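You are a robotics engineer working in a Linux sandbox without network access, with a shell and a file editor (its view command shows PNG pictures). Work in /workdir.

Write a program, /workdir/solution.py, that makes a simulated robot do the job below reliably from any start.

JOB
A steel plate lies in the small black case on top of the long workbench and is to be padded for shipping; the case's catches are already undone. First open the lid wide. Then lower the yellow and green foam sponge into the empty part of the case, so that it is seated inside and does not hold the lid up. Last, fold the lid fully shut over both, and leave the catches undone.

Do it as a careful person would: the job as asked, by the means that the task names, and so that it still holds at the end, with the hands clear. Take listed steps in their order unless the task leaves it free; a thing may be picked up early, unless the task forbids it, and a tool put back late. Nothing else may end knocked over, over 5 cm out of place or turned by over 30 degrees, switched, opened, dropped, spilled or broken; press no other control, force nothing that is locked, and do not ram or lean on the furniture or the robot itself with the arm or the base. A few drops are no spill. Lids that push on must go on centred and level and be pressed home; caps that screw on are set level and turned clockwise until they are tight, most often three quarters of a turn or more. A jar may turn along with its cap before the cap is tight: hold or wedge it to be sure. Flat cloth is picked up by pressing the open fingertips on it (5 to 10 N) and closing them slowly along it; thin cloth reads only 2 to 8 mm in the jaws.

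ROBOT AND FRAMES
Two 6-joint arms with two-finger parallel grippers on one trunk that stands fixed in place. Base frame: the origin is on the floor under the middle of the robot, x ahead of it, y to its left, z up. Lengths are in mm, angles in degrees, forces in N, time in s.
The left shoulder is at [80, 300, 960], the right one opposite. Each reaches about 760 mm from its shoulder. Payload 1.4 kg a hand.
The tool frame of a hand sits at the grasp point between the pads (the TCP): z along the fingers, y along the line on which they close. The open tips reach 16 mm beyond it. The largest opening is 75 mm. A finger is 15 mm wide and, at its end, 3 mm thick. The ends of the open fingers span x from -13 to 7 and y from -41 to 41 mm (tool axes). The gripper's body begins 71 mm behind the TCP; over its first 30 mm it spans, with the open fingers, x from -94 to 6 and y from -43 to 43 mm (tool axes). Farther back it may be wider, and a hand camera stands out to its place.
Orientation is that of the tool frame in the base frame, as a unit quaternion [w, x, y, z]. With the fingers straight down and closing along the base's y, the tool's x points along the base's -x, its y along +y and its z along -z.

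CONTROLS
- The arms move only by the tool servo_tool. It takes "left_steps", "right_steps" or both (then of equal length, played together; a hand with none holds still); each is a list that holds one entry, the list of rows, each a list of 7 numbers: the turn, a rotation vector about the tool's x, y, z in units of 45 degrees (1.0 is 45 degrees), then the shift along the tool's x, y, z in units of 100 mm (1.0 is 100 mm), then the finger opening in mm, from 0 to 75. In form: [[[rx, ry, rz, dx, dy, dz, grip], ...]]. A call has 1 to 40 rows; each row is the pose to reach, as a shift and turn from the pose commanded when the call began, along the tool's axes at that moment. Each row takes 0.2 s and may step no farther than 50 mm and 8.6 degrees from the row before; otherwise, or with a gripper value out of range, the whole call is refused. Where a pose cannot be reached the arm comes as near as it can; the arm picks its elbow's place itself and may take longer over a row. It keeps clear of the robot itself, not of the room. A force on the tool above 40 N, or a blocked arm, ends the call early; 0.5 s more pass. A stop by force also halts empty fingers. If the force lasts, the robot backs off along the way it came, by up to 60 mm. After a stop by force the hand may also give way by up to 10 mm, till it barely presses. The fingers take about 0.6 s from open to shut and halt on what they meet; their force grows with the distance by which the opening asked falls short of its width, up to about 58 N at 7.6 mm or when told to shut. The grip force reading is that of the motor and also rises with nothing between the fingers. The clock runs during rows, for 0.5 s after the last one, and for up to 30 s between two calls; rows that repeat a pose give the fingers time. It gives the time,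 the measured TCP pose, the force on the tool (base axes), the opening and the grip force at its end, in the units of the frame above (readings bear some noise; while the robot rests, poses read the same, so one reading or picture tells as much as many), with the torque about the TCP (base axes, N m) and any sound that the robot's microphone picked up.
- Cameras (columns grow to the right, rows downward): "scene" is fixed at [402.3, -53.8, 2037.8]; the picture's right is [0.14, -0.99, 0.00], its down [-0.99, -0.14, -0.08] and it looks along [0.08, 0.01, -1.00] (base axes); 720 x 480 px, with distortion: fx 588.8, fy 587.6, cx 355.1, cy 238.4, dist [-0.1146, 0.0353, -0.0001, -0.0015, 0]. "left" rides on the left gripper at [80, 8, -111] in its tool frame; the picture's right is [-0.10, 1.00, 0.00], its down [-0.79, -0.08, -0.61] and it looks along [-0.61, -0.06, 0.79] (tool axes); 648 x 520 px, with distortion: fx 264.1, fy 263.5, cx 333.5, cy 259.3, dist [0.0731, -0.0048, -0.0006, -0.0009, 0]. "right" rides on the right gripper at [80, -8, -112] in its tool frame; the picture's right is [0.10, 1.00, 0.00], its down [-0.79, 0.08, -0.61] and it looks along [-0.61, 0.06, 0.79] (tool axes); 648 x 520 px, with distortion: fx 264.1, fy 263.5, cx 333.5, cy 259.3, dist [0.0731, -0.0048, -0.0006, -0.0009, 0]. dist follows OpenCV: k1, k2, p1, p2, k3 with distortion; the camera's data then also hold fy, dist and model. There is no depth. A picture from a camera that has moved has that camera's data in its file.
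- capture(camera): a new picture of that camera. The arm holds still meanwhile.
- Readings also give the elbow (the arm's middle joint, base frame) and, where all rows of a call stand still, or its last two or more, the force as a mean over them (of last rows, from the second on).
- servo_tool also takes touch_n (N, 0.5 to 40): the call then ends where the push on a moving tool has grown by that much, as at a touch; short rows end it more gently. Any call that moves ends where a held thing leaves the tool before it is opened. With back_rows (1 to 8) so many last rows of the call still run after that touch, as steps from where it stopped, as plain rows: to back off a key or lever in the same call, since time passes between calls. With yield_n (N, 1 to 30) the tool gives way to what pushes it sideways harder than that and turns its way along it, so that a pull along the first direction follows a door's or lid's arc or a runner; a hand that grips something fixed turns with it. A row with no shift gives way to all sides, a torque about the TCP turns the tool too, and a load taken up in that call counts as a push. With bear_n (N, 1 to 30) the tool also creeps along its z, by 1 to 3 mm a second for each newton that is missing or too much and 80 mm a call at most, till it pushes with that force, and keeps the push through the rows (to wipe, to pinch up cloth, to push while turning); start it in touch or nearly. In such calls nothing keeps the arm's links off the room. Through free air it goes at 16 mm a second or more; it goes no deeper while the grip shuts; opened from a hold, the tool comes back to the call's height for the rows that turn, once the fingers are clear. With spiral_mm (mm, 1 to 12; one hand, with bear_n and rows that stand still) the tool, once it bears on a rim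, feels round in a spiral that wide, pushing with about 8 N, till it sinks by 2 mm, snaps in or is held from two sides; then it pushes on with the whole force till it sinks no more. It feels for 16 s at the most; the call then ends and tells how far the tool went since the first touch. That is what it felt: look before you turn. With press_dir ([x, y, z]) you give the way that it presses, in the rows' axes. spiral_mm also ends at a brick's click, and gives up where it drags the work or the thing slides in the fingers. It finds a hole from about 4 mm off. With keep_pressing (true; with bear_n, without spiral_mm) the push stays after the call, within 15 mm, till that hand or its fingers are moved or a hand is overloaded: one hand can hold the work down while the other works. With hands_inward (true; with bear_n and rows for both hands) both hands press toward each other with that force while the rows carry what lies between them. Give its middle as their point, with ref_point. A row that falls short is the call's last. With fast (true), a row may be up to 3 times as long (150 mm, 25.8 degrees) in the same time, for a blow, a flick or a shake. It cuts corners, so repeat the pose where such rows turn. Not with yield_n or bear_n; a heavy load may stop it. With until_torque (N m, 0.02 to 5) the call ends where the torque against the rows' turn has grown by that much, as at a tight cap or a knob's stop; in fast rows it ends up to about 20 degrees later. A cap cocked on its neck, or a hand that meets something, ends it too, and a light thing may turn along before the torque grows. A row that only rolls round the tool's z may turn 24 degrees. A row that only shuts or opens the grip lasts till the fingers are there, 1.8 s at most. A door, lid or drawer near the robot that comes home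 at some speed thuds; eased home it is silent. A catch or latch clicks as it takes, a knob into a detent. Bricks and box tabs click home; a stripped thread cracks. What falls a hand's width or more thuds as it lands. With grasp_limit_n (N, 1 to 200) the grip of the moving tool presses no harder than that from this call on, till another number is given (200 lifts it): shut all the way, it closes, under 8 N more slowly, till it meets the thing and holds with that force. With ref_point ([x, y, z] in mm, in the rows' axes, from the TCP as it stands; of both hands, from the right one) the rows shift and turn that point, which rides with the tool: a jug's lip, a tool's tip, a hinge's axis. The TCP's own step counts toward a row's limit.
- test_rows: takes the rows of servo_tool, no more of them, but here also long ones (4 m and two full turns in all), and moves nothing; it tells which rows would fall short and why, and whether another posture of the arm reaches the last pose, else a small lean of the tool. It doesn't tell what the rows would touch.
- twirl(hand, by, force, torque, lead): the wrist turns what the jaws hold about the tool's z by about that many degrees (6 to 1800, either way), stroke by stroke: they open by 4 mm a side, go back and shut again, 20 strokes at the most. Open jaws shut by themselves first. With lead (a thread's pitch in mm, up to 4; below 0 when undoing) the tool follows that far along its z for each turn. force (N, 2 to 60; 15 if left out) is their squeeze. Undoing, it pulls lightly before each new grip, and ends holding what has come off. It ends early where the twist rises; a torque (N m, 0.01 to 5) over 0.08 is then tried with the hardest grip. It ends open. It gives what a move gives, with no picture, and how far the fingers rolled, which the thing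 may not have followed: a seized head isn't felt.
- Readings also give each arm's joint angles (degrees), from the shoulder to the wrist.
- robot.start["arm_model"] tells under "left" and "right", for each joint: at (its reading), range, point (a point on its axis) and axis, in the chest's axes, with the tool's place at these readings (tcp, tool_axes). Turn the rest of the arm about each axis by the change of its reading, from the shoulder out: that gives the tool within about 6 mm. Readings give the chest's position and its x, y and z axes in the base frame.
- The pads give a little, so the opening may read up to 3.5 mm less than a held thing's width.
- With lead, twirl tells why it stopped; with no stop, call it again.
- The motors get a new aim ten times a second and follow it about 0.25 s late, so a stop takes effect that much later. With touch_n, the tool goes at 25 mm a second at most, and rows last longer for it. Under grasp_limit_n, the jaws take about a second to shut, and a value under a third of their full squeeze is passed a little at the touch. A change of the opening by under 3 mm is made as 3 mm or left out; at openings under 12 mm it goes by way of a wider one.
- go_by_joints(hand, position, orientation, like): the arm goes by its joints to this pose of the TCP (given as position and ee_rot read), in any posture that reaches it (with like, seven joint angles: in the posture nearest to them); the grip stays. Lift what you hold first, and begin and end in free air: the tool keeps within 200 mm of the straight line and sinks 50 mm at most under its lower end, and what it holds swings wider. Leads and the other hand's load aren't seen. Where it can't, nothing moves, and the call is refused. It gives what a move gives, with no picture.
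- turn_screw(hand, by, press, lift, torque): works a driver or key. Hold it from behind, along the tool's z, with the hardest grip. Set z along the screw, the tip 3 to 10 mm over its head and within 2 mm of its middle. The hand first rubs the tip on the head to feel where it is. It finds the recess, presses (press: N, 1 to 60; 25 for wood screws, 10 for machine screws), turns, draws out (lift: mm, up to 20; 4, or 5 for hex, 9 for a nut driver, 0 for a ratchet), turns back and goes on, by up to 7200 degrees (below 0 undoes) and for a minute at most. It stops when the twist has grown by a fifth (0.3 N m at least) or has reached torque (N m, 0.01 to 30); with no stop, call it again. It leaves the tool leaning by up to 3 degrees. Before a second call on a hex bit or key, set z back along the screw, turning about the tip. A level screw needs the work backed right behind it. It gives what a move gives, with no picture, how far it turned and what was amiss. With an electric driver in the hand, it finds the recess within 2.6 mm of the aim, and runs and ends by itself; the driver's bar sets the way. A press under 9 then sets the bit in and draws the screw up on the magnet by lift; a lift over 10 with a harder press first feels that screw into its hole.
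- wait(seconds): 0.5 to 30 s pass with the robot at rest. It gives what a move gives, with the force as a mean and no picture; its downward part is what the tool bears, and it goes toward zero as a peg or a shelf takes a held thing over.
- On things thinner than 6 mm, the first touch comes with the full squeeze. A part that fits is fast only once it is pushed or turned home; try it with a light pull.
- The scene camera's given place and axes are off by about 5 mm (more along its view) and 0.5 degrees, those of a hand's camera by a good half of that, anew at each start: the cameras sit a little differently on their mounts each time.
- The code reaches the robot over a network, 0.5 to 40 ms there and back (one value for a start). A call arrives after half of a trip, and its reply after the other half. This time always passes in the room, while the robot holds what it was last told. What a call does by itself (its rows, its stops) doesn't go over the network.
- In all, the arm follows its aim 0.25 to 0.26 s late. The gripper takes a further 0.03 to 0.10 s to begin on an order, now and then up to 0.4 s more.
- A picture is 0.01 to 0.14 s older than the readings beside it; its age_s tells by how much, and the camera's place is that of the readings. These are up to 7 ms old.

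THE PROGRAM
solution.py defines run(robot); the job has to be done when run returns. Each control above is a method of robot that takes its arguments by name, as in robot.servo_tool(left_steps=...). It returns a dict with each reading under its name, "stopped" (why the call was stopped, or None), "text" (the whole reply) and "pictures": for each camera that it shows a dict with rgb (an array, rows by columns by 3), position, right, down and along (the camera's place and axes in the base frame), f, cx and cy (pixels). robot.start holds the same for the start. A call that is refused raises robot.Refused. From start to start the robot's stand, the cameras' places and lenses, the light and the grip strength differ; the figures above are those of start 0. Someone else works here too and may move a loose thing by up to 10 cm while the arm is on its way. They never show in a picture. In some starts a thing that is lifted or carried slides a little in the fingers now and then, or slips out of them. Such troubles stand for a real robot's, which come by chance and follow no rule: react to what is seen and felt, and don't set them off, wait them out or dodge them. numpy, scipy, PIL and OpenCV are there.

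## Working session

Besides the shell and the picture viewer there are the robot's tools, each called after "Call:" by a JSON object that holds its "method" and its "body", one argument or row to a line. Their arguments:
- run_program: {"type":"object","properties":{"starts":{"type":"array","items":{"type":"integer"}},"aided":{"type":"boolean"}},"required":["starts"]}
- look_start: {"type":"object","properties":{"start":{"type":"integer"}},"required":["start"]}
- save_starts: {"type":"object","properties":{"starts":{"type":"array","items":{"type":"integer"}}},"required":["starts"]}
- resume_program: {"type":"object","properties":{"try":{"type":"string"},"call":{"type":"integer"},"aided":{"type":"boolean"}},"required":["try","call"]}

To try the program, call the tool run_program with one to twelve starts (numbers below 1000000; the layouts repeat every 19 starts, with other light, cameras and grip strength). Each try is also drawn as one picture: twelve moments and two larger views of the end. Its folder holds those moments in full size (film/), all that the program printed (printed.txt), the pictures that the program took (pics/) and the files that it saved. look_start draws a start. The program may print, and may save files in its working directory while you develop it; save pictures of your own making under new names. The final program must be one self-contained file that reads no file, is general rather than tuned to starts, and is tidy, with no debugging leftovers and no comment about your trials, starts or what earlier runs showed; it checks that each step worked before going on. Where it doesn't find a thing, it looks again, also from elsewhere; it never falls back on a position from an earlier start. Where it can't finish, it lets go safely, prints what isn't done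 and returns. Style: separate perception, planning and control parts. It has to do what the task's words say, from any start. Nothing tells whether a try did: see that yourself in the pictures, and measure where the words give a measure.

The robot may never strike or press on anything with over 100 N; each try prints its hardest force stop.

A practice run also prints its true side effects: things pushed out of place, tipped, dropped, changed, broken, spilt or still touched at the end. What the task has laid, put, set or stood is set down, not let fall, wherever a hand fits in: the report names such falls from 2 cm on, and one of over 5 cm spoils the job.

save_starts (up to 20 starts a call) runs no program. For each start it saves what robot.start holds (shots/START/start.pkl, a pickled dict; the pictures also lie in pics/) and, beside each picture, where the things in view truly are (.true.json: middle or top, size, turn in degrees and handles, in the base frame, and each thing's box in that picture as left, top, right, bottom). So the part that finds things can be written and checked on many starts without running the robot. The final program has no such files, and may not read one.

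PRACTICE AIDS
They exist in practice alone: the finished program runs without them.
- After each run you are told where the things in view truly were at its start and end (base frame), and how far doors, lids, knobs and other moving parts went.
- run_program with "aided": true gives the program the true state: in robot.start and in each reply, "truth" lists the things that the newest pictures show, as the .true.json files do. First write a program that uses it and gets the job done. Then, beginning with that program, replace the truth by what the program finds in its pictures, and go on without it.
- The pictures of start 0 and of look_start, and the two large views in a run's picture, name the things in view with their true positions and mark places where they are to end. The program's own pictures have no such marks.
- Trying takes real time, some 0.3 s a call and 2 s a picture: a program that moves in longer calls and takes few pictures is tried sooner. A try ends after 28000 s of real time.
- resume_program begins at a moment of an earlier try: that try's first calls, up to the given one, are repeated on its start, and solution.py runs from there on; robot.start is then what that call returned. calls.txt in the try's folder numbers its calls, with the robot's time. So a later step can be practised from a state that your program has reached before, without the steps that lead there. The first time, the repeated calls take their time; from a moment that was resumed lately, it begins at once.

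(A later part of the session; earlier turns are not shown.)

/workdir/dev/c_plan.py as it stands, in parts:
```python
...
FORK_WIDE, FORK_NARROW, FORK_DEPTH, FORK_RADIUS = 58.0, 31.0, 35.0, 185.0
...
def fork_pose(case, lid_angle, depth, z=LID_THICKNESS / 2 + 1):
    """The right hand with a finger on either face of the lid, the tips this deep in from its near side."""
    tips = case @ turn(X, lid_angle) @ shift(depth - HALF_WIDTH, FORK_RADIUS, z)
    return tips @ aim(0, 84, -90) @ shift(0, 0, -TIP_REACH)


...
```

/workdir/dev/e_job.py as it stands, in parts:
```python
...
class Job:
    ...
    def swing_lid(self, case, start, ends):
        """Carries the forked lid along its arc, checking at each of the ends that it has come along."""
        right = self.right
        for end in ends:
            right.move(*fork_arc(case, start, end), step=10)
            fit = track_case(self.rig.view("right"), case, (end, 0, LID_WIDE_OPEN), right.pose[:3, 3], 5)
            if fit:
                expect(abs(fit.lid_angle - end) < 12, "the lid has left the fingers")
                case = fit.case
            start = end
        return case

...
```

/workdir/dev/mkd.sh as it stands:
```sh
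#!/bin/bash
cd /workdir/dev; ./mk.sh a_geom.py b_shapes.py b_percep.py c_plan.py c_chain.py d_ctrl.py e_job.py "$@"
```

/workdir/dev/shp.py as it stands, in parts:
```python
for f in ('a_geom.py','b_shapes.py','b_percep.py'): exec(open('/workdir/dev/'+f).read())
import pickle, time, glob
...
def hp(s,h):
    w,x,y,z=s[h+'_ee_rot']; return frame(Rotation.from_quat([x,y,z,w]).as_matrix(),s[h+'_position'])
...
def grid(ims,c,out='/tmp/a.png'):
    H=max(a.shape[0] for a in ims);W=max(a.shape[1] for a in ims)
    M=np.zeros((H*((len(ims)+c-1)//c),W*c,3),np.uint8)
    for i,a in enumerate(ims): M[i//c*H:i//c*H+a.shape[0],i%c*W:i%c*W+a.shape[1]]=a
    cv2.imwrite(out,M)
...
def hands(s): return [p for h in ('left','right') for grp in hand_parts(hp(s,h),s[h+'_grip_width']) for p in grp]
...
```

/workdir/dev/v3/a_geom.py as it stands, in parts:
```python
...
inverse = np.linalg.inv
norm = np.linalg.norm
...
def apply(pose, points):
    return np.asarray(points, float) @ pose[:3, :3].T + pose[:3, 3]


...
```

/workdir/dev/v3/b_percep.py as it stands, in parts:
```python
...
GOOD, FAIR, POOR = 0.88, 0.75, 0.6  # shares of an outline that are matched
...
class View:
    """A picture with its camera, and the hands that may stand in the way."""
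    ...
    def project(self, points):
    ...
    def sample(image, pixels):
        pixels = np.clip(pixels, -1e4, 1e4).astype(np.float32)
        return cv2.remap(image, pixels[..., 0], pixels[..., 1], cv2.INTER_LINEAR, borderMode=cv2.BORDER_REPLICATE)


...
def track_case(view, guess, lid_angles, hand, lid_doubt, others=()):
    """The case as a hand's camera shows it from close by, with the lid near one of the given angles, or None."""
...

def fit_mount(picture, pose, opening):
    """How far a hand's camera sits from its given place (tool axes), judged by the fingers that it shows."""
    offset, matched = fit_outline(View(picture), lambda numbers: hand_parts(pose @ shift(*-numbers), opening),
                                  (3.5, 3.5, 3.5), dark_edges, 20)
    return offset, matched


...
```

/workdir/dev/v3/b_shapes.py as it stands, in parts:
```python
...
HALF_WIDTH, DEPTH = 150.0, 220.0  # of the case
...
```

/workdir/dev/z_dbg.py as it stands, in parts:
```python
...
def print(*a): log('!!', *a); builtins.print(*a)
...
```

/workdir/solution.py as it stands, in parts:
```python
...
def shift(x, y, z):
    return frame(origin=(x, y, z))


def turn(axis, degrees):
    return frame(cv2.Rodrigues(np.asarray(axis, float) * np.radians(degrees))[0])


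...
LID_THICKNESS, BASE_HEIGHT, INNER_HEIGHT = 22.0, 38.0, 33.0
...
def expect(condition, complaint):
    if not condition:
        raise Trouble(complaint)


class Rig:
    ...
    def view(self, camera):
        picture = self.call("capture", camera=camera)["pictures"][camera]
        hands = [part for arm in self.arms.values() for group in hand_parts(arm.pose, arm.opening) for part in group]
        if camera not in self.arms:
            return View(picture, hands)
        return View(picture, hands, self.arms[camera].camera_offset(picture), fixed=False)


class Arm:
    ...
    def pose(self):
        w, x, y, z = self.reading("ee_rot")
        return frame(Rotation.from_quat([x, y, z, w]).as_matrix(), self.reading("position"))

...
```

View /tmp/a.png

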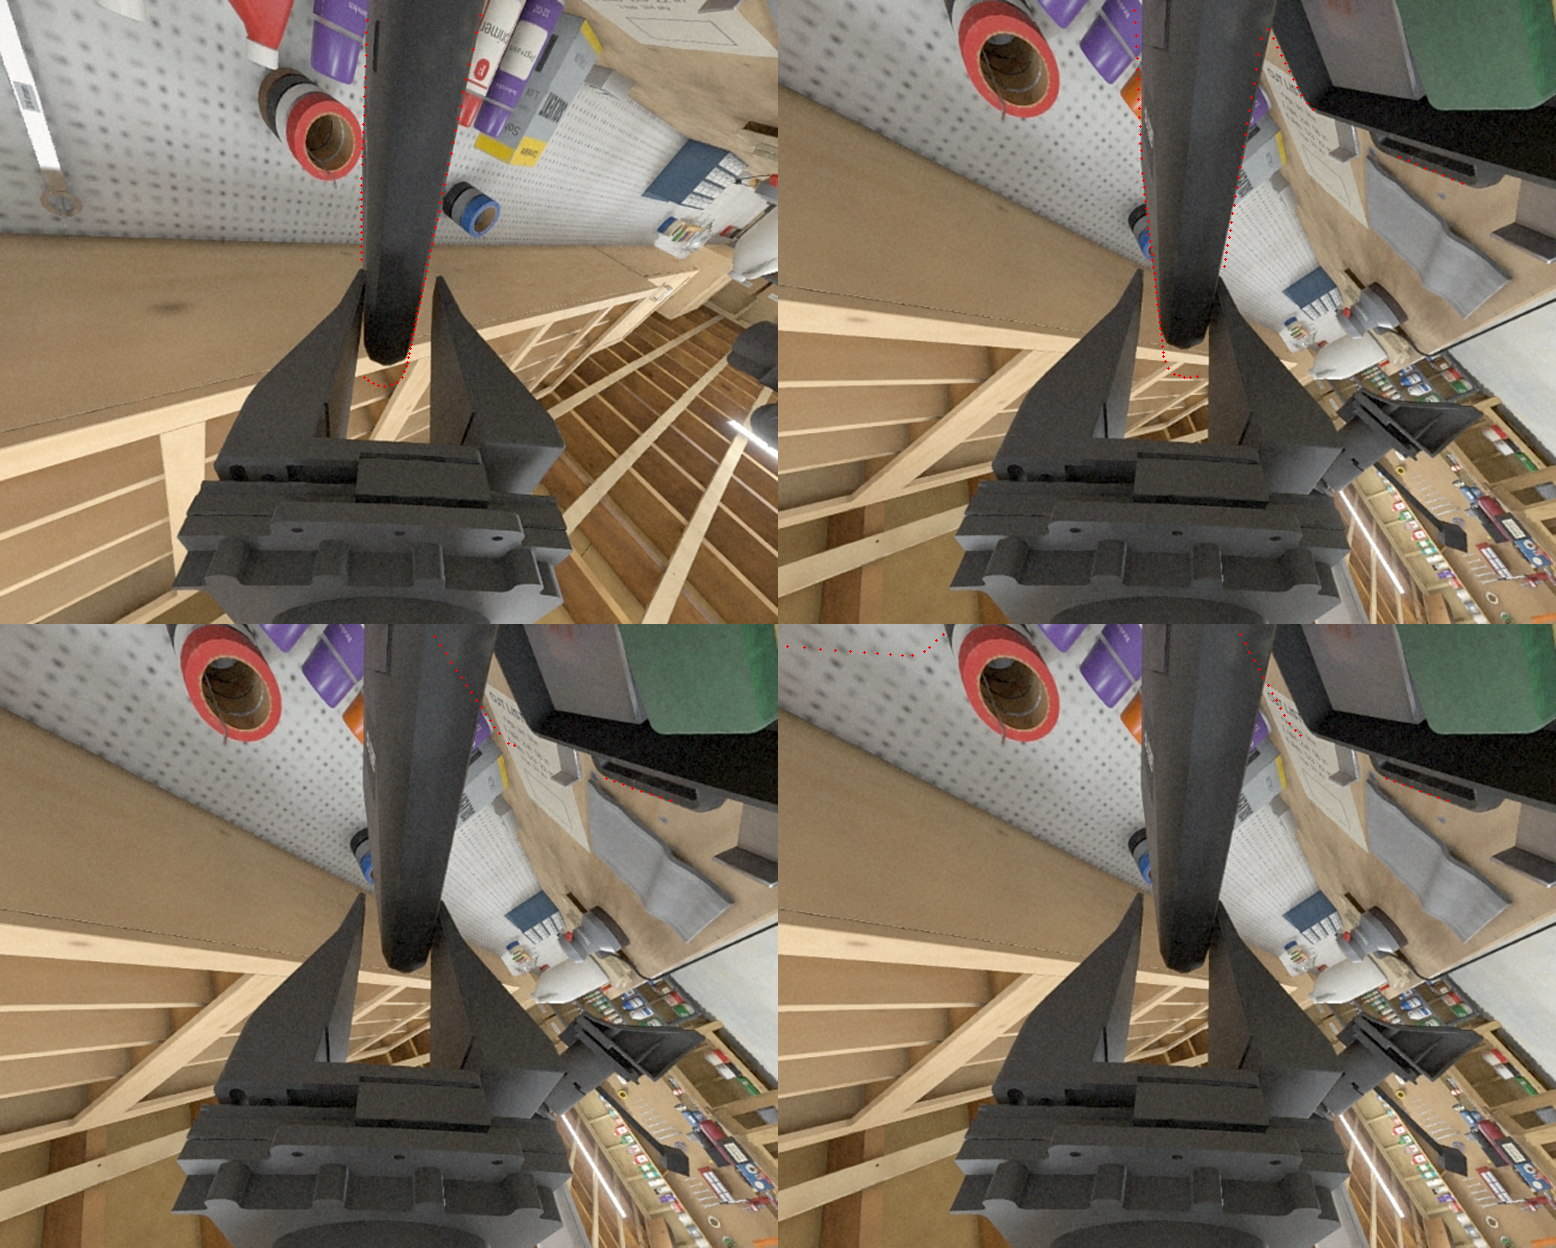

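```bash
cd /workdir; cat dev/a_geom.py dev/b_shapes.py dev/c_plan.py
```

```text
"""Opens the small case, beds the sponge in its empty part and shuts the lid again.

Lengths are in mm, angles in degrees, forces in N. Poses are 4 x 4 matrices.
The case's frame lies in the middle of its hinge: x along the hinge, y toward the handle, z up.
"""
from collections import namedtuple
from contextlib import suppress
from itertools import cycle, product

import cv2
import numpy as np
from scipy.spatial import ConvexHull
from scipy.spatial.transform import Rotation

# ======================================================================================
# Geometry
# ======================================================================================

X, Y, Z = np.eye(3)
inverse = np.linalg.inv
norm = np.linalg.norm


def unit(vector):
    return np.asarray(vector, float) / norm(vector)


def frame(axes=np.eye(3), origin=(0, 0, 0)):
    pose = np.eye(4)
    pose[:3, :3], pose[:3, 3] = axes, origin
    return pose


def shift(x, y, z):
    return frame(origin=(x, y, z))


def turn(axis, degrees):
    return frame(cv2.Rodrigues(np.asarray(axis, float) * np.radians(degrees))[0])


def turn_vector(pose):
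    return np.degrees(Rotation.from_matrix(pose[:3, :3]).as_rotvec())


def apply(pose, points):
    return np.asarray(points, float) @ pose[:3, :3].T + pose[:3, 3]


def blend(start, end, share):
    """The pose that lies this share of the way from start to end."""
    step = inverse(start) @ end
    return start @ shift(*share * step[:3, 3]) @ turn(turn_vector(step), share)


def raised(pose, height):
    return shift(0, 0, height) @ pose


def heading(direction):
    return np.degrees(np.arctan2(direction[1], direction[0]))


def aim(azimuth, tilt, roll=0.0):
    """Fingers that lean from straight down by tilt toward azimuth, rolled about their own axis."""
    return turn(Z, azimuth) @ turn(Y, 180 - tilt) @ turn(Z, roll)


class Solid:
    """A convex body, given by its corners."""

    def __init__(self, corners):
        self.corners = np.array(corners, float)
        hull = ConvexHull(self.corners)
        self.planes = hull.equations
        self.edges = np.array([(face, other, *np.delete(hull.simplices[face], i))
                               for face, others in enumerate(hull.neighbors)
                               for i, other in enumerate(others) if face < other])

    def outline(self, pose, eye, pitch):
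        """Points along the silhouette seen from eye, pitch radians apart, and the outward direction at each."""
        eye = apply(inverse(pose), eye)
        facing = self.planes[:, :3] @ eye + self.planes[:, 3] > 0
        rim = self.edges[facing[self.edges[:, 0]] != facing[self.edges[:, 1]]]
        points, normals = [np.zeros((0, 3))], [np.zeros((0, 3))]
        for a, b in zip(self.corners[rim[:, 2]], self.corners[rim[:, 3]]):
            count = int(norm(unit(a - eye) - unit(b - eye)) / pitch + 0.6)
            if count:
                normal = unit(np.cross(a - eye, b - eye))
                share = (np.arange(count) + 0.5) / count
                share = share * norm(a - eye) / (share * norm(a - eye) + (1 - share) * norm(b - eye))
                points.append(a + share[:, None] * (b - a))
                normals.append(np.tile(normal * np.sign(normal @ (a - self.corners.mean(0))), (count, 1)))
        return apply(pose, np.vstack(points)), np.vstack(normals) @ pose[:3, :3].T

    def covers(self, pose, eye, points, margin=0.0):
        """For each point, whether the line of sight to it passes through this body."""
        eye = apply(inverse(pose), eye)
        slope = (apply(inverse(pose), points) - eye) @ self.planes[:, :3].T
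        cut = (margin - self.planes[:, :3] @ eye - self.planes[:, 3]) / np.where(abs(slope) < 1e-9, 1e-9, slope)
        return np.where(slope < 0, cut, 0).max(1) < np.where(slope >= 0, cut, 1e9).min(1)

    def gap(self, pose, points):
        """About how far the nearest of the points stays off this body; below 0 if one is inside."""
        return (apply(inverse(pose), points) @ self.planes[:, :3].T + self.planes[:, 3]).max(1).min()

    def wires(self):
        """Points along the edges."""
        return np.linspace(self.corners[self.edges[:, 2]], self.corners[self.edges[:, 3]], 6).reshape(-1, 3)


def box(xs, ys, zs):
    return Solid([(x, y, z) for x in xs for y in ys for z in zs])


def slab(xs, ys, radius, profile):
    """A plate with rounded corners; profile lists the inset and the height of its layers."""
    middles = [(xs[1] - radius, ys[1] - radius), (xs[0] + radius, ys[1] - radius),
               (xs[0] + radius, ys[0] + radius), (xs[1] - radius, ys[0] + radius)]
    return Solid([(x + (radius - inset) * np.cos(angle), y + (radius - inset) * np.sin(angle), height)
                  for quarter, (x, y) in enumerate(middles)
                  for angle in np.radians(90 * quarter + np.linspace(0, 90, 4))
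                  for inset, height in profile])


# ======================================================================================
# The things and the hand
# ======================================================================================

HALF_WIDTH, DEPTH = 150.0, 220.0  # of the case
LID_THICKNESS, BASE_HEIGHT, INNER_HEIGHT = 22.0, 38.0, 33.0
LID_WIDE_OPEN = 105.0
RIM_HEIGHT = 958.0  # over the floor, on a workbench; the pictures refine it
LID = slab((-HALF_WIDTH, HALF_WIDTH), (0.5, DEPTH - 0.5), 14.5,
           [(8, 2.3), (2.3, 4.6), (0, 10.3), (0, 13.5), (2.6, 19.9), (9, 22.5)])
BASE = slab((-HALF_WIDTH, HALF_WIDTH), (1, DEPTH - 1), 19.5, [(3, -BASE_HEIGHT), (0, 3 - BASE_HEIGHT), (0, 0)])
HANDLE = Solid([(x, 247.5 + 5.8 * np.cos(angle), -15 + 7.8 * np.sin(angle))
                for x in (-50, 50) for angle in np.radians(np.arange(0, 360, 45))])
FITTINGS = ([box((x - 9, x + 9), (219, 256), (-22, -7)) for x in (-56, 56)]  # the handle's bends
            + [box((x - 20, x + 20), (219, 262), (-12, 14)) for x in (-99, 99)])  # the undone catches
HINGE = box((-138, 138), (4, 14), (-8, 4))  # in the lid's frame
WALL, PLATE_THICKNESS = 5.0, 12.0
WALLS = ([box((x, x + WALL), (0, DEPTH), (-BASE_HEIGHT, 0)) for x in (-HALF_WIDTH, HALF_WIDTH - WALL)]
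         + [box((-HALF_WIDTH, HALF_WIDTH), (y, y + WALL), (-BASE_HEIGHT, 0)) for y in (0, DEPTH - WALL)])

SPONGE_HALF = np.array([46.5, 31.5, 16.0])
SPONGE = slab((-46.5, 46.5), (-31.5, 31.5), 7, [(2, -16), (0, -14), (0, 16.5)])

FULL_OPENING, TIP_REACH = 75.0, 16.0
FINGER_SECTIONS = [(16, -4.7, 2.8), (10, -11.2, 3.0), (-8, -24.4, 6.8), (-45, -47.5, 21.4)]  # z, least x, thickness
FINGER_HALVES = [Solid([(x, y, z) for z, back, thickness in sections for x in (back, 5.7) for y in (0, thickness)])
                 for sections in (FINGER_SECTIONS[:3], FINGER_SECTIONS[2:])]
FINGER_ROOT = box((-70, 9), (-1, 35), (-70, -43))
HAND_BODY = [box((-95, 6), (-70, 70), (-110, -66)), box((-85, 0), (-40, 40), (-200, -100))]
HAND_CAMERA = box((0, 95), (-10, 26), (-127, -96))


def hand_parts(pose, opening):
    """The ends of the fingers, and the rest of the hand."""
    sides = [pose @ np.diag([1, side, 1, 1]) @ shift(0, opening / 2, 0) for side in (-1, 1)]
    return ([(half, side) for side in sides for half in FINGER_HALVES],
            [(FINGER_ROOT, side) for side in sides] + [(part, pose) for part in HAND_BODY])


# ======================================================================================
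# Planning
# ======================================================================================

PARKED = {"left": shift(270, 400, 1015) @ aim(0, 15), "right": shift(270, -400, 1015) @ aim(0, 15)}
LOOKOUTS = {"left": shift(370, 130, 1115) @ aim(-30, 28), "right": shift(370, -130, 1115) @ aim(30, 28)}

HOOK_OPENING = 50.0
HOOK_TIP = np.array([0.0, HOOK_OPENING / 2, TIP_REACH])  # the leading edge of the lower fingertip
FORK_WIDE, FORK_NARROW, FORK_DEPTH, FORK_RADIUS = 58.0, 31.0, 35.0, 185.0
NUDGE_OPENING = 16.0
CARRY_HEIGHT, CARRY_PITCH = INNER_HEIGHT + 14, 8.0  # over the bed; raising the far end spares the arm's reach

Transfer = namedtuple("Transfer", "sponge grip bed")  # grip: the tool in the sponge's frame; bed: in the case's frame
Overhang = namedtuple("Overhang", "length outward border")  # border: how far along outward it lies in the case's frame


def hook_pose(case, y, z, lid_angle=0.0):
    """The left hand, one finger over the other, with the lower tip at (0, y, z) of the lid."""
    return frame(case[:3, :3], apply(case @ turn(X, lid_angle), (0, y, z))) @ aim(-90, 55, -90) @ shift(*-HOOK_TIP)


def fork_pose(case, lid_angle, depth, z=LID_THICKNESS / 2 + 1):
    """The right hand with a finger on either face of the lid, the tips this deep in from its near side."""
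    tips = case @ turn(X, lid_angle) @ shift(depth - HALF_WIDTH, FORK_RADIUS, z)
    return tips @ aim(0, 84, -90) @ shift(0, 0, -TIP_REACH)


def fork_arc(case, start, end):
    return [fork_pose(case, angle, FORK_DEPTH) for angle in np.linspace(start, end, int(abs(end - start) / 2) + 2)[1:]]


def hover(grasp, back, up):
    """The pose drawn back and up from a grasp, within the plane between the fingers."""
    ahead = unit(np.cross(grasp[:3, 1], Z))
    return shift(*up * np.cross(ahead, grasp[:3, 1]) - back * ahead) @ grasp


def obstacles(scene):
    """The solids of the case's lower half, with the plate."""
    filled = (scene.span[1], HALF_WIDTH) if sum(scene.span) < 0 else (-HALF_WIDTH, scene.span[0])
    return WALLS + FITTINGS + [HANDLE, box(filled, (0, DEPTH), (-BASE_HEIGHT, PLATE_THICKNESS - INNER_HEIGHT))]


def clearance(tool, opening, scene):
    """How far the left hand at this pose stays off the bench, the open case and the plate."""
    fingers, rest = hand_parts(tool, opening)
    points = np.vstack([apply(pose, part.wires()) for part, pose in fingers + rest + [(HAND_CAMERA, tool)]])
    return min(points[:, 2].min() - scene.case[2, 3] + BASE_HEIGHT,
               LID.gap(scene.case @ turn(X, LID_WIDE_OPEN), points),
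               *(solid.gap(scene.case, points) for solid in obstacles(scene)))


def rested(sponge, scene):
    """The sponge, raised as far as it would else reach into the bench or the case."""
    points = apply(scene.case, np.vstack([solid.wires() for solid in obstacles(scene)]))
    sunk = scene.case[2, 3] - BASE_HEIGHT - apply(sponge, SPONGE.corners)[:, 2].min()
    touching = [rise for rise in range(0, 60, 2) if SPONGE.gap(raised(sponge, rise), points) < 0]
    return raised(sponge, max(0, sunk, *touching))


def plan_transfer(chain, scene):
    """The grip and the bed that leave the left arm the most room, in reach and in clearance; None if it has none."""
    def comfort(tool):
        return min(chain.ease(raised(tool, 35)) / 45, clearance(tool, FULL_OPENING, scene) / 10, 1)

    sponge = scene.sponge
    if sponge[:3, 0] @ (sponge[:3, 3] - chain.points[0]) < 0:
        sponge = sponge @ turn(Z, 180)
    pitch = np.degrees(np.arcsin(sponge[2, 0]))
    lean = pitch / 2 if abs(pitch) > 10 else 0  # a sponge that is found propped up keeps some of its slope till let go
    middle = shift(np.mean(scene.span), 143, SPONGE_HALF[2] - INNER_HEIGHT + SPONGE_HALF[0] * np.radians(abs(lean)))
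    beds = [middle @ turn(Z, yaw) @ turn(Y, -lean) for yaw in (-82, -92, -72, -104)]
    plans = []
    for tilt in (35, 40, 44, 48, 30, 25):
        grip = shift(-20, 0, 11.5) @ aim(0, tilt - lean)
        at_bed, bed = max(((comfort(scene.case @ bed @ grip), bed) for bed in beds), key=lambda pair: pair[0])
        plans.append((min(at_bed, comfort(rested(sponge, scene) @ grip)), Transfer(sponge, grip, bed)))
    room, transfer = max(plans, key=lambda plan: plan[0])
    return transfer if room > -0.5 else None


def is_in_case(scene):
    x, y, _ = apply(inverse(scene.case), scene.sponge[:3, 3])
    return abs(x) < HALF_WIDTH and 0 < y < DEPTH - WALL


def find_overhang(scene, margin):
    """A border of the empty part that the sponge doesn't keep this margin from, the front wall first; else None."""
    corners = apply(inverse(scene.case) @ scene.sponge, SPONGE.corners)
    overhangs = [Overhang((corners @ outward).max() - border, outward, border)
                 for outward, border in ((Y, DEPTH - WALL), (X, scene.span[1]), (-X, -scene.span[0]))]
    return next((overhang for overhang in overhangs if overhang.length > -margin), None)


def plan_nudge(chain, scene, overhang):
    """The left hand's way, in the case's frame, that pushes the sponge off a wall or off the plate, or None."""
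    def comfort(way):
        return min(min(chain.ease(tool) / 45, clearance(tool, NUDGE_OPENING, scene) / 10) for tool in scene.case @ way)

    length, outward, border = overhang
    x, y, _ = apply(inverse(scene.case), scene.sponge[:3, 3])
    line = np.array([np.clip(x, -120, 120), min(y + 10, 180), 0])
    over_plate, over_catch = border < HALF_WIDTH - 2 * WALL, outward @ Y > 0 and abs(x) > 55
    low = -10 if over_plate else 21 if over_catch else 10
    tips = [shift(*line + outward * (border + beyond - line @ outward) + z * Z)
            for beyond, z in ((length + 28, low + 35), (length + 28, low), (-10, low), (-25, -8), (-38, -10))]
    way = max((tips @ aim(azimuth, tilt) @ shift(0, 0, -TIP_REACH)
               for azimuth, tilt in product((-90, -75, -105, -60), (40, 46, 52, 56))), key=comfort)
    return list(way) if comfort(way) > 0 else None
```

```bash
cd /workdir; cat dev/c_chain.py dev/d_ctrl.py; cat dev/z_dbg.py; cat dev/mk.sh
```

```text
class Chain:
    """Kinematics and springiness of one arm."""

    STIFFNESS = np.radians([80.0, 80.0, 80.0, 10.0, 10.0, 10.0])  # N m per degree
    ELBOW, LEAST_BEND = 2, 28.0  # with a straighter elbow, the arm neither follows nor feels well

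    def __init__(self, model, chest):
        self.used = [i for i, axis in enumerate(model["axis"]) if norm(axis) > 0.5]
        self.home = np.array(model["at"])[self.used]
        self.limits = np.array(model["range"])[self.used]
        self.points = apply(chest, np.array(model["point"])[self.used])
        self.axes = np.array([chest[:3, :3] @ unit(model["axis"][i]) for i in self.used])
        self.tool = chest @ frame(Rotation.from_matrix(np.transpose(model["tool_axes"])).as_matrix(), model["tcp"])

    def forward(self, joints):
        """The tool's pose, and a point and the direction of each joint's axis."""
        pose, points, axes = np.eye(4), [], []
        for point, axis, angle in zip(self.points, self.axes, joints - self.home):
            points.append(apply(pose, point))
            axes.append(pose[:3, :3] @ axis)
            step = turn(axis, angle)
            step[:3, 3] = point - step[:3, :3] @ point
            pose = pose @ step
        return pose @ self.tool, np.array(points), np.array(axes)

    def solve(self, target, joints):
        """The joint angles that come nearest to target, and by how much they miss it."""
        for _ in range(60):
            pose, points, axes = self.forward(joints)
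            miss = np.r_[target[:3, 3] - pose[:3, 3], 200 * np.radians(turn_vector(target @ inverse(pose)))]
            if norm(miss) < 0.05:
                break
            jacobian = np.vstack([np.cross(axes, pose[:3, 3] - points).T, 200 * axes.T])
            step = np.degrees(jacobian.T @ np.linalg.solve(jacobian @ jacobian.T + 25 * np.eye(6), miss))
            joints = np.clip(joints + step * min(1, 15 / max(abs(step).max(), 1e-9)), *self.limits.T)
        return joints, norm(miss)

    def ease(self, target):
        """How many degrees the joints stay from their limits at target; below 0 if it is out of reach."""
        swivel = heading(target[:3, 3] - self.points[0]) - heading(self.tool[:3, 3] - self.points[0])
        joints, miss = self.solve(target, np.r_[self.home[0] - swivel, 35, 90, 30, self.home[4:]])
        room = min(*(joints - self.limits[:, 0]), *(self.limits[:, 1] - joints), joints[self.ELBOW] - self.LEAST_BEND)
        return room if miss < 0.5 else min(room, 0) - miss

    def unstretched(self, poses, joints):
        """The poses of a way that starts at joints, up to where the elbow would become too straight."""
        least = min(self.LEAST_BEND, joints[self.ELBOW] - 10)
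        for count, pose in enumerate(poses):
            joints, _ = self.solve(pose, joints)
            if joints[self.ELBOW] < least:
                return poses[:count]
        return poses

    def levers(self, joints, point):
        """The torque on each joint for each newton at a point of the tool."""
        pose, points, axes = self.forward(joints)
        return np.cross(axes, apply(pose, point) - points) / 1000

    def pushing(self, pose, force, point, joints):
        """The pose to command so that the soft arm, held at pose, pushes with force at point."""
        joints, _ = self.solve(pose, joints)
        return self.forward(joints + self.levers(joints, point) @ force / self.STIFFNESS)[0]


# ======================================================================================
# Control
# ======================================================================================


class Trouble(Exception):
    """A step did not work."""


def expect(condition, complaint):
    if not condition:
        raise Trouble(complaint)


class Rig:
    """The robot with its newest readings."""

    def __init__(self, robot):
        self.robot = robot
        self.readings = dict(robot.start)
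        self.arms = {side: Arm(self, side) for side in ("left", "right")}

    def call(self, name, **arguments):
        try:
            reply = getattr(self.robot, name)(**arguments)
        except self.robot.Refused as refusal:
            raise Trouble(f"{name} was refused: {refusal}") from refusal
        self.readings.update(reply)
        return reply

    def view(self, camera):
        picture = self.call("capture", camera=camera)["pictures"][camera]
        hands = [part for arm in self.arms.values() for group in hand_parts(arm.pose, arm.opening) for part in group]
        if camera not in self.arms:
            return View(picture, hands)
        return View(picture, hands, self.arms[camera].camera_offset(picture), fixed=False)


class Arm:
    """One arm. It keeps track of the pose last commanded, since rows are counted from there."""

    def __init__(self, rig, side):
        self.rig, self.side = rig, side
        chest = frame(np.transpose(rig.readings["chest axes"]), rig.readings["chest position"])
        self.chain = Chain(rig.readings["arm_model"][side], chest)
        self.command, self.grip = self.pose, min(self.opening, FULL_OPENING)
        self.mount, self.mount_matched = np.zeros(3), 0.5

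    def reading(self, name):
        return self.rig.readings[f"{self.side}_{name}"]

    @property
    def pose(self):
        w, x, y, z = self.reading("ee_rot")
        return frame(Rotation.from_quat([x, y, z, w]).as_matrix(), self.reading("position"))

    @property
    def lag(self):
        """How far the hand is off its command."""
        return self.pose[:3, 3] - self.command[:3, 3]

    @property
    def opening(self):
        return self.reading("grip_width")

    @property
    def joints(self):
        return np.array(self.reading("joint angles"))[self.chain.used]

    def camera_offset(self, picture):
        """What to add to the given place of this hand's camera; measured till a picture shows the fingers well."""
        if self.mount_matched < GOOD:
            mount, matched = fit_mount(picture, self.pose, self.opening)
            if matched > self.mount_matched:
                self.mount, self.mount_matched = mount, matched
        return self.pose[:3, :3] @ self.mount

    def move(self, *waypoints, grip=None, step=25.0, swing=6.0, rest=0, **options):
        """Goes through the waypoints in rows of at most step mm and swing degrees, then rests for some rows."""
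        poses, last = [], self.command
        for pose in waypoints:
            way = inverse(last) @ pose
            count = int(max(norm(way[:3, 3]) / step, norm(turn_vector(way)) / swing)) + 1
            poses += [blend(last, pose, (i + 1) / count) for i in range(count)]
            last = pose
        poses = self.chain.unstretched(poses + [last] * rest, self.joints)
        self.grip = self.grip if grip is None else float(grip)
        for first in range(0, len(poses), 40):
            batch = poses[first:first + 40]
            ways = [inverse(self.command) @ pose for pose in batch]
            rows = [np.r_[turn_vector(way) / 45, way[:3, 3] / 100, self.grip].tolist() for way in ways]
            reply = self.rig.call("servo_tool", **{f"{self.side}_steps": [rows]}, **options)
            cut_short = reply["stopped"] or any("out of reach" in name for name in reply)
            self.command = self.pose if cut_short else batch[-1]
            expect(not reply["stopped"], f"the {self.side} hand was stopped: {reply['stopped']}")
            if norm(self.command[:3, 3] - batch[-1][:3, 3]) > 20:
                break
        expect(norm(self.command[:3, 3] - last[:3, 3]) < 20, f"the {self.side} hand can't reach its goal")

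    def set_grip(self, opening, rest=1, **options):
        self.move(grip=opening, rest=rest, **options)

    def glide(self, target, step=6.0, within=2.0, tries=4):
        """Goes to a pose nearby and takes out what the soft joints leave of the way."""
        for share in [1.0] + [0.8] * (tries - 1):
            miss = target[:3, 3] - self.pose[:3, 3]
            if share < 1 and norm(miss) < within:
                break
            self.move(frame(target[:3, :3], self.command[:3, 3] + share * miss), step=step, rest=1)
            expect(norm(self.lag) < 24, f"something is in the {self.side} hand's way")

    def settle(self, most):
        """Sinks in small steps till the hand rests lightly on something, by so many mm at the most."""
        lags = [self.lag[2]]
        while lags[-1] - min(lags) < 6 and 4 * len(lags) <= most:
            self.move(raised(self.command, -4), step=2.5)
            lags.append(self.lag[2])

    def pushing(self, pose, force, point):
        return self.chain.pushing(pose, force, point, self.joints)

    def park(self, back=60):
        """Stops pressing, backs out along the fingers, rises and goes beside the work; each as far as it can."""
        parked = PARKED[self.side]
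        if norm(self.command[:3, 3] - parked[:3, 3]) < 30 and self.grip == FULL_OPENING:
            return
        if norm(self.lag) > 12:
            with suppress(Trouble):
                self.move(self.pose, step=45, swing=8)
        if back:
            with suppress(Trouble):
                self.move(self.command @ shift(0, 0, -back), step=10)
        if self.command[2, 3] < parked[2, 3]:
            with suppress(Trouble):
                self.move(raised(self.command, parked[2, 3] - self.command[2, 3]), step=15)
        with suppress(Trouble):
            self.move(parked, grip=FULL_OPENING)


import pickle, builtins
np.set_printoptions(precision=1, suppress=True, linewidth=170)
_log = open('log.txt', 'w', buffering=1)
def log(*a): builtins.print(*a, file=_log)
def print(*a): log('!!', *a); builtins.print(*a)
def _things(reply):
    t = reply.get('truth') or []
    return t.get('things', t) if isinstance(t, dict) else t
def _truth(reply):
    o = ''
    for x in _things(reply):
        if x['name'] == 'small socket case lid': o += f" lid={x['now']}"
        if x['name'] == 'small socket case' and 'centre' in x: o += f" case={x['centre']},{x['yaw']}"
        if x['name'] == 'sponge' and 'centre' in x:
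            c = np.array(x['corners']); a = c[1] + c[2] - c[0] - c[3]; b = c[2] + c[3] - c[0] - c[1]
            o += f" sp={x['centre']},y{heading(a):.0f},p{np.degrees(np.arcsin(unit(a)[2])):.0f},r{np.degrees(np.arcsin(unit(b)[2])):.0f}"
    return o.replace('.0', '').replace(', ', ',')
def true_case(start):
    T = {x['name']: x for x in _things(start) if 'centre' in x}
    lid = T['small socket case lid']
    return shift(*lid['pivot']) @ turn(Z, heading(lid['axis'])), T
_call = Rig.call; _n = [0]; _state = {}
def call(self, name, **a):
    r = _call(self, name, **a); _n[0] += 1; self.last = r
    if r.get('stopped'): log('!! STOPPED', r['stopped'])
    for k in r:
        if 'reach' in k or k == 'heard': log('!!', f'#{_n[0]}', k, r[k])
    if name == 'capture':
        pickle.dump(dict(self.readings), open(f'snap{_n[0]:03d}_{a["camera"]}.pkl', 'wb'))
    else:
        _state[round(self.readings['t'], 1)] = None
    return r
Rig.call = call
_move = Arm.move
def move(self, *w, **k):
    try: _move(self, *w, **k)
    finally:
        e = self.pose @ inverse(self.command)
        log(f"#{_n[0]} t{self.rig.readings['t']:.1f} {self.side[0]} {self.pose[:3, 3].round().astype(int)} e{(self.pose[:3, 3] - self.command[:3, 3]).round().astype(int)} {norm(turn_vector(e)):.1f} g{self.opening}/{self.reading('finger_force')} el{self.reading('joint angles')[3]:.0f}" + _truth(getattr(self.rig, 'last', {})))
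        _state[round(self.rig.readings['t'], 1)] = {a.side: (a.command, a.grip, a.mount, a.mount_matched) for a in self.rig.arms.values()}
        pickle.dump(_state, open('state.pkl', 'wb'))
Arm.move = move
def resume(rig, run):
    S = pickle.load(open(f'/workdir/runs/{run}/state.pkl', 'rb'))
    t = max(k for k in S if k <= rig.readings['t'] + .06 and S[k])
    for a in rig.arms.values(): a.command, a.grip, a.mount, a.mount_matched = S[t][a.side]
    _state.update({k: v for k, v in S.items() if k <= t})

def _wrap(name, show):
    f = globals()[name]
    def g(*a, **k):
        r = f(*a, **k); log('   ', name, 'None' if r is None else show(r, *a)); return r
    globals()[name] = g
_wrap('fit_mount', lambda r, *a: f'{r[0]} {r[1]:.2f}')
_wrap('track_case', lambda r, v, G, ang, piv, *a: f'{apply(r[0] @ inverse(G), piv) - piv} {turn_vector(r[0] @ inverse(G))} ang {r[1]:.1f} m {r[2]:.2f} tcp {apply(inverse(r[0]), piv)}')
_wrap('find_case', lambda r, *a: f'{r[0][:3, 3]} {heading(r[0][:3, 0]):.1f} ang {r[1]:.0f} m {r[2]:.2f}')
_wrap('fit_sponge', lambda r, v, G, *a: f'{r[0][:3, 3]} d{r[0][:3, 3] - G[:3, 3]} rot {turn_vector(r[0])} m {r[1]:.2f}')
_wrap('held_patch', lambda r, *a: r)
_wrap('is_in_case', lambda r, s: f'{r} at {apply(inverse(s.case), s.sponge[:3, 3])} {find_overhang(s, 3)}')
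_wrap('plan_transfer', lambda r, *a: f'grip {r.grip[:3, 3]} tilt {np.degrees(np.arccos(-r.grip[2, 2])):.0f} bed {r.bed[:3, 3]} {heading(r.bed[:3, 0]):.0f}')
#!/bin/bash
cd /workdir/dev; cat "$@" > ../solution.py; python3 -m py_compile ../solution.py
```

```bash
cd /workdir; cat > /tmp/v2.py <<'E'
exec(open('/workdir/dev/shp.py').read()); exec(open('/workdir/dev/c_plan.py').read())
F=fork_pose(np.eye(4),0,FORK_DEPTH)
rows=[]
for d in sorted(glob.glob('/workdir/runs/02[1-9]_start*')):
    fs=sorted(glob.glob(d+'/snap*_right.pkl'))
    if not fs: continue
    o=[]
    for f in fs:
        s=pickle.load(open(f,'rb'))
        if abs(s['right_grip_width']-31)>1.5: continue
        v=View(s['pictures']['right'],hands(s),0,False); lid=hp(s,'right')@inverse(F)
        T=v.tones.mean(2)
        def tone(z):
            P=apply(lid,np.linspace((-HALF_WIDTH,110,z),(-HALF_WIDTH,190,z),17))
            return v.sample(T,v.project(P)[None])[0]
        t=tone(12); l=tone(-15); r=tone(40)
        med=np.median(T)
        o.append((np.median(t)-med, np.percentile(t,80)-med, np.median(l)-med, np.median(r)-med, np.median(t)))
    if o: print(d[-16:], ' | '.join('%.2f %.2f (%.2f %.2f) %.1f'%x for x in o[:4]))
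    rows+=o
rows=np.array(rows); print(len(rows), rows.min(0), rows.max(0), np.percentile(rows,5,0))
E
python3 /tmp/v2.py | tail -32
```

```text
/runs/023_start7 -0.80 -0.75 (0.52 0.32) 3.9 | -0.89 -0.75 (0.01 -0.07) 3.9
/runs/025_start0 -0.79 -0.70 (0.62 0.18) 3.9 | -0.91 -0.57 (0.07 -0.04) 3.8
/runs/025_start1 -0.87 -0.78 (0.54 0.16) 3.8 | -0.96 -0.79 (0.04 -0.10) 3.7
/runs/026_start0 -0.79 -0.74 (0.58 0.23) 3.9 | -0.90 -0.56 (0.07 -0.06) 3.8
/runs/026_start1 -0.86 -0.80 (0.55 0.16) 3.8 | -1.00 -0.76 (0.04 -0.11) 3.7
/runs/026_start2 -0.77 -0.71 (0.62 0.08) 3.8 | -0.91 -0.64 (0.08 -0.04) 3.7
/runs/026_start3 -0.72 0.21 (0.40 0.18) 4.0 | -0.92 -0.64 (0.03 -0.06) 3.8
/runs/026_start4 -0.79 -0.62 (0.55 0.10) 3.8 | -0.83 -0.75 (0.03 -0.10) 3.9
/runs/026_start5 -0.83 -0.70 (0.50 0.12) 4.0 | -1.08 -0.61 (0.04 -0.06) 3.8
/runs/027_start0 -0.78 -0.71 (0.58 0.18) 3.9 | -0.90 -0.57 (0.07 -0.05) 3.8
/runs/027_start2 -0.76 -0.72 (0.62 0.08) 3.8 | -0.96 -0.62 (0.08 -0.03) 3.6
/runs/027_start5 -0.83 -0.69 (0.48 0.14) 4.0 | -1.17 -0.68 (0.04 -0.27) 3.7
/runs/027_start7 -0.79 -0.72 (0.54 0.14) 3.9 | -0.83 -0.73 (0.02 -0.09) 3.9
/runs/028_start0 -0.77 -0.67 (0.61 0.18) 3.9 | -0.89 -0.58 (0.07 -0.03) 3.8 | -0.73 -0.68 (0.03 -0.04) 4.0 | -0.84 -0.61 (0.56 0.27) 3.8
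/runs/028_start1 -0.85 -0.79 (0.53 0.18) 3.8 | -0.91 -0.79 (0.03 -0.12) 3.8 | -0.88 -0.82 (0.20 -0.02) 3.9 | -0.83 -0.64 (0.62 0.12) 3.8
/runs/028_start2 -0.75 -0.70 (0.62 0.07) 3.8 | -0.93 -0.62 (0.08 -0.03) 3.7 | -0.72 -0.64 (0.04 -0.04) 3.9 | -0.88 -0.67 (0.62 0.26) 3.7
/runs/028_start3 -0.79 -0.14 (0.55 0.15) 4.0 | -0.97 -0.66 (0.03 -0.07) 3.9 | -0.82 -0.78 (0.02 -0.09) 3.9 | -0.84 -0.63 (0.56 0.19) 3.9
/runs/028_start4 -0.81 -0.75 (0.55 0.15) 3.8 | -0.86 -0.79 (0.03 -0.17) 3.8 | -0.84 -0.79 (0.08 -0.02) 3.8 | -0.80 -0.64 (0.53 0.10) 3.7
/runs/028_start5 -0.79 -0.70 (0.50 0.12) 4.1 | -1.13 -0.66 (0.04 -0.11) 3.7 | -0.80 -0.66 (-0.02 -0.24) 4.1 | -0.83 -0.62 (0.47 0.22) 3.9
/029_start104729 -0.83 -0.74 (0.57 0.13) 3.6 | -0.92 -0.78 (0.01 -0.09) 3.6 | -0.85 -0.80 (0.01 -0.03) 3.7 | -0.82 -0.54 (0.61 0.22) 3.6
s/029_start16180 -0.95 -0.79 (0.51 0.20) 3.8 | -1.03 -0.63 (0.02 -0.07) 3.8 | -0.84 -0.75 (0.10 -0.09) 4.1 | -0.89 -0.68 (0.57 0.06) 3.8
/029_start215443 -0.76 -0.70 (0.62 0.09) 3.7 | -1.03 -0.63 (0.05 -0.09) 3.5 | -0.82 -0.68 (0.02 -0.16) 3.8 | -0.89 -0.62 (0.56 0.17) 3.6
s/029_start27182 -0.72 -0.66 (0.54 0.15) 3.9 | -0.84 -0.69 (0.02 -0.02) 3.8 | -0.76 -0.73 (-0.01 -0.02) 3.8 | -0.75 -0.38 (0.60 0.15) 3.7
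/029_start326011 -0.80 -0.71 (0.61 0.21) 3.8 | -1.15 -0.66 (0.05 -0.04) 3.6 | -0.88 -0.77 (0.03 -0.19) 3.9 | -0.81 -0.62 (0.64 0.27) 3.8
s/029_start38411 -0.79 -0.69 (0.56 0.07) 3.9 | -1.04 -0.74 (0.02 -0.04) 3.7 | -0.84 -0.80 (-0.02 -0.07) 3.9 | -0.88 -0.59 (0.60 0.13) 3.8
s/029_start49157 -0.82 -0.74 (0.59 0.15) 3.7 | -0.90 -0.77 (0.03 -0.21) 3.7 | -0.85 -0.78 (0.01 -0.12) 3.8 | -0.87 -0.77 (0.59 0.24) 3.7
ns/029_start5003 -0.77 -0.72 (0.63 0.19) 3.8 | -0.74 -0.65 (0.03 -0.08) 4.0 | -0.82 -0.78 (0.05 -0.06) 3.9 | -0.83 -0.68 (0.61 0.29) 3.8
s/029_start60221 -0.73 -0.67 (0.54 0.36) 4.0 | -0.85 -0.69 (0.03 -0.01) 4.0 | -0.72 -0.68 (-0.03 -0.04) 4.2 | -0.67 -0.36 (0.60 0.29) 4.1
s/029_start71993 -0.62 -0.54 (0.58 0.10) 4.1 | -0.84 -0.57 (0.03 -0.05) 3.9 | -0.80 -0.70 (0.01 -0.05) 4.1 | -0.83 -0.37 (0.56 0.11) 3.9
s/029_start82519 -0.74 -0.59 (0.49 0.08) 4.0 | -1.17 -0.64 (0.02 -0.04) 3.7 | -0.92 -0.77 (-0.00 -0.04) 4.0 | -0.93 -0.53 (0.37 0.09) 3.7
s/029_start93701 -0.80 -0.77 (0.67 0.34) 3.9 | -0.99 -0.74 (0.08 -0.02) 3.8 | -0.80 -0.74 (0.05 -0.19) 4.0 | -0.83 -0.71 (0.64 0.30) 3.8
146 [-1.17 -0.82 -0.07 -0.27  3.43] [-0.62  0.21  0.67  0.37  4.15] [-1.03 -0.79 -0.   -0.17  3.58]
```

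```bash
cd /workdir; grep -h -B1 -E 'track_case' runs/02[1-9]_start*/log.txt | grep -A1 -E ' r .* g3[01]\.' | grep track_case | python3 -c "
import sys,re,numpy as np
R=[]
for l in sys.stdin:
    v=[float(x) for x in re.findall(r'-?\d+\.?\d*',l)]
    if len(v)<8: print(l); continue
    R.append((np.linalg.norm(v[:3]),np.linalg.norm(v[3:6]),v[6],v[7]))
R=np.array(R); print(len(R)); 
for r in sorted(R.tolist(),reverse=True)[:8]: print(np.round(r,2))
print()
for r in sorted(R.tolist(),key=lambda r:r[3])[:8]: print(np.round(r,2))
"; ls runs/029_start215443/state.pkl
```

```text
146
[16.17  1.42 44.9   0.93]
[14.12  3.86 49.7   0.94]
[14.05  3.73 49.8   0.91]
[13.21  3.51 49.7   0.95]
[12.87  3.72 49.7   0.9 ]
[11.86  1.12 45.1   0.93]
[11.75  1.49 45.1   0.94]
[ 9.63  1.84 44.    0.96]

[ 5.52  4.28 44.9   0.88]
[ 3.22  2.39 47.5   0.9 ]
[ 5.01  4.14 45.    0.9 ]
[ 5.92  0.68 85.    0.9 ]
[ 2.    1.07 77.2   0.9 ]
[ 6.5   0.51 44.1   0.9 ]
[12.87  3.72 49.7   0.9 ]
[ 7.04  0.57 44.1   0.9 ]
runs/029_start215443/state.pkl
```

```bash
cd /workdir/dev; python3 - <<'E'
p='b_percep.py'; s=open(p).read()
s=s.replace('''def fit_mount(picture, pose, opening):''','''def shows_lid(view, lid):
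    """Whether the picture is black all along the near side of a lid at this pose."""
    side = apply(lid, [(-HALF_WIDTH, y, LID_THICKNESS / 2) for y in range(110, 191, 5)])
    tones = view.tones.mean(2)
    return np.median(view.sample(tones, view.project(side[None]))) < np.median(tones) - 0.35


def fit_mount(picture, pose, opening):''')
open(p,'w').write(s)
p='e_job.py'; s=open(p).read()
old=s[s.index('            fit = track_case(self.rig.view("right"), case, (end, 0'):s.index('            start = end\n')]
new='''            view = self.rig.view("right")
            expect(shows_lid(view, forked_lid(right.pose)), "the lid has left the fingers")
            fit = track_case(view, case, (end,), right.pose[:3, 3], 5)
            if fit and fit.matched > FAIR:
                case = fit.case
'''
s=s.replace(old,new); open(p,'w').write(s)
p='c_plan.py'; s=open(p).read()
s=s.replace('''def fork_arc(case''','''def forked_lid(hand):
    """The pose of the lid that lies in the fingers of the right hand."""
    return hand @ inverse(fork_pose(np.eye(4), 0, FORK_DEPTH))


def fork_arc(case''')
open(p,'w').write(s)
E
cat > /tmp/v3.py <<'E'
exec(open('/workdir/dev/shp.py').read()); exec(open('/workdir/dev/c_plan.py').read())
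n=k=0
for f in sorted(glob.glob('/workdir/runs/02[1-9]_start*/snap*_right.pkl')):
    s=pickle.load(open(f,'rb'))
    if abs(s['right_grip_width']-31)>1.5: continue
    v=View(s['pictures']['right'],hands(s),0,False); n+=1; k+=shows_lid(v,forked_lid(hp(s,'right')))
print(n,k)
d='/workdir/runs/029_start215443'
C=shift(582,-117,958)@turn(Z,28)
s0=pickle.load(open(sorted(glob.glob(d+'/snap*_right.pkl'))[0],'rb'))
mo=fit_mount(s0['pictures']['right'],hp(s0,'right'),s0['right_grip_width'])[0]
s=pickle.load(open(f'{d}/snap075_right.pkl','rb'))
v=View(s['pictures']['right'],hands(s),hp(s,'right')[:3,:3]@mo,False); piv=hp(s,'right')[:3,3]
f=track_case(v,shift(-3,-1,4)@C,(45,),piv,5); print(f.lid_angle,f.matched,apply(inverse(f.case),piv))
E
python3 /tmp/v3.py; sed -n '/def swing_lid/,/return case/p' e_job.py; ./mkd.sh; wc ../solution.py; grep -n "pickle\|open(" ../solution.py; awk 'length>120' ../solution.py
```

```text
146 145
45.17464573234788 0.9361702127659575 [-142.13  123.41  148.16]
    def swing_lid(self, case, start, ends):
        """Carries the forked lid along its arc, checking at each of the ends that it has come along."""
        right = self.right
        for end in ends:
            right.move(*fork_arc(case, start, end), step=10)
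            view = self.rig.view("right")
            expect(shows_lid(view, forked_lid(right.pose)), "the lid has left the fingers")
            fit = track_case(view, case, (end,), right.pose[:3, 3], 5)
            if fit and fit.matched > FAIR:
                case = fit.case
            start = end
        return case
 1090  6298 52613 ../solution.py
389:    return max((fit for fit in fits if fit.matched > FAIR and is_open(fit) == bool(empty_span(view, fit.case))),
393:def is_open(fit):
413:    if fit is None or is_open(fit):
486:    if not is_open(fit):
```

```bash
cd /workdir/dev; cat > /tmp/v4.py <<'E'
exec(open('/workdir/dev/shp.py').read()); exec(open('/workdir/dev/c_plan.py').read())
R=[];ims=[]
zs=np.arange(-8,36,2)
for d in sorted(glob.glob('/workdir/runs/02[1-9]_start*')):
  fs=sorted(glob.glob(d+'/snap*_right.pkl'))
  if not fs: continue
  s0=pickle.load(open(fs[0],'rb')); mo=fit_mount(s0['pictures']['right'],hp(s0,'right'),s0['right_grip_width'])[0]
  for f in fs:
    s=pickle.load(open(f,'rb'))
    if abs(s['right_grip_width']-31)>1.5: continue
    v=View(s['pictures']['right'],hands(s),hp(s,'right')[:3,:3]@mo,False); lid=forked_lid(hp(s,'right'))
    T=v.tones.mean(2)
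    P=apply(lid,[[(-HALF_WIDTH,y,z) for y in range(110,191,5)] for z in zs])
    t=np.median(v.sample(T,v.project(P)),1)-np.median(T)
    dark=zs[t<-.35]; R.append((dark.min(),dark.max(),len(dark),t.min()))
    if '026_start3' in d and len(ims)<1:
        im=v.rgb[...,::-1].copy()
        for q in v.project(P[[4,9,14]]).reshape(-1,2): cv2.circle(im,tuple(q.astype(int)),1,(0,0,255),-1)
        ims.append(im); print(f,mo,t)
R=np.array(R); print(R.min(0),R.max(0)); print(np.percentile(R,[5,50,95],axis=0))
grid(ims,1)
E
python3 /tmp/v4.py
```

```text
/workdir/runs/026_start3/snap029_right.pkl [ 1.37  2.27 -2.05] [ 0.43  0.53  0.52  0.48  0.46  0.17 -0.    0.18 -0.03 -0.83 -0.83 -0.82 -0.82 -0.8  -0.8  -0.81 -0.74 -0.57 -0.3  -0.43 -0.37 -0.07]
[-2.   24.   10.   -1.27] [12.   34.   16.   -0.72]
[[ 0.   24.   10.   -1.24]
 [ 6.   30.   12.   -0.89]
 [10.   34.   15.   -0.81]]
```

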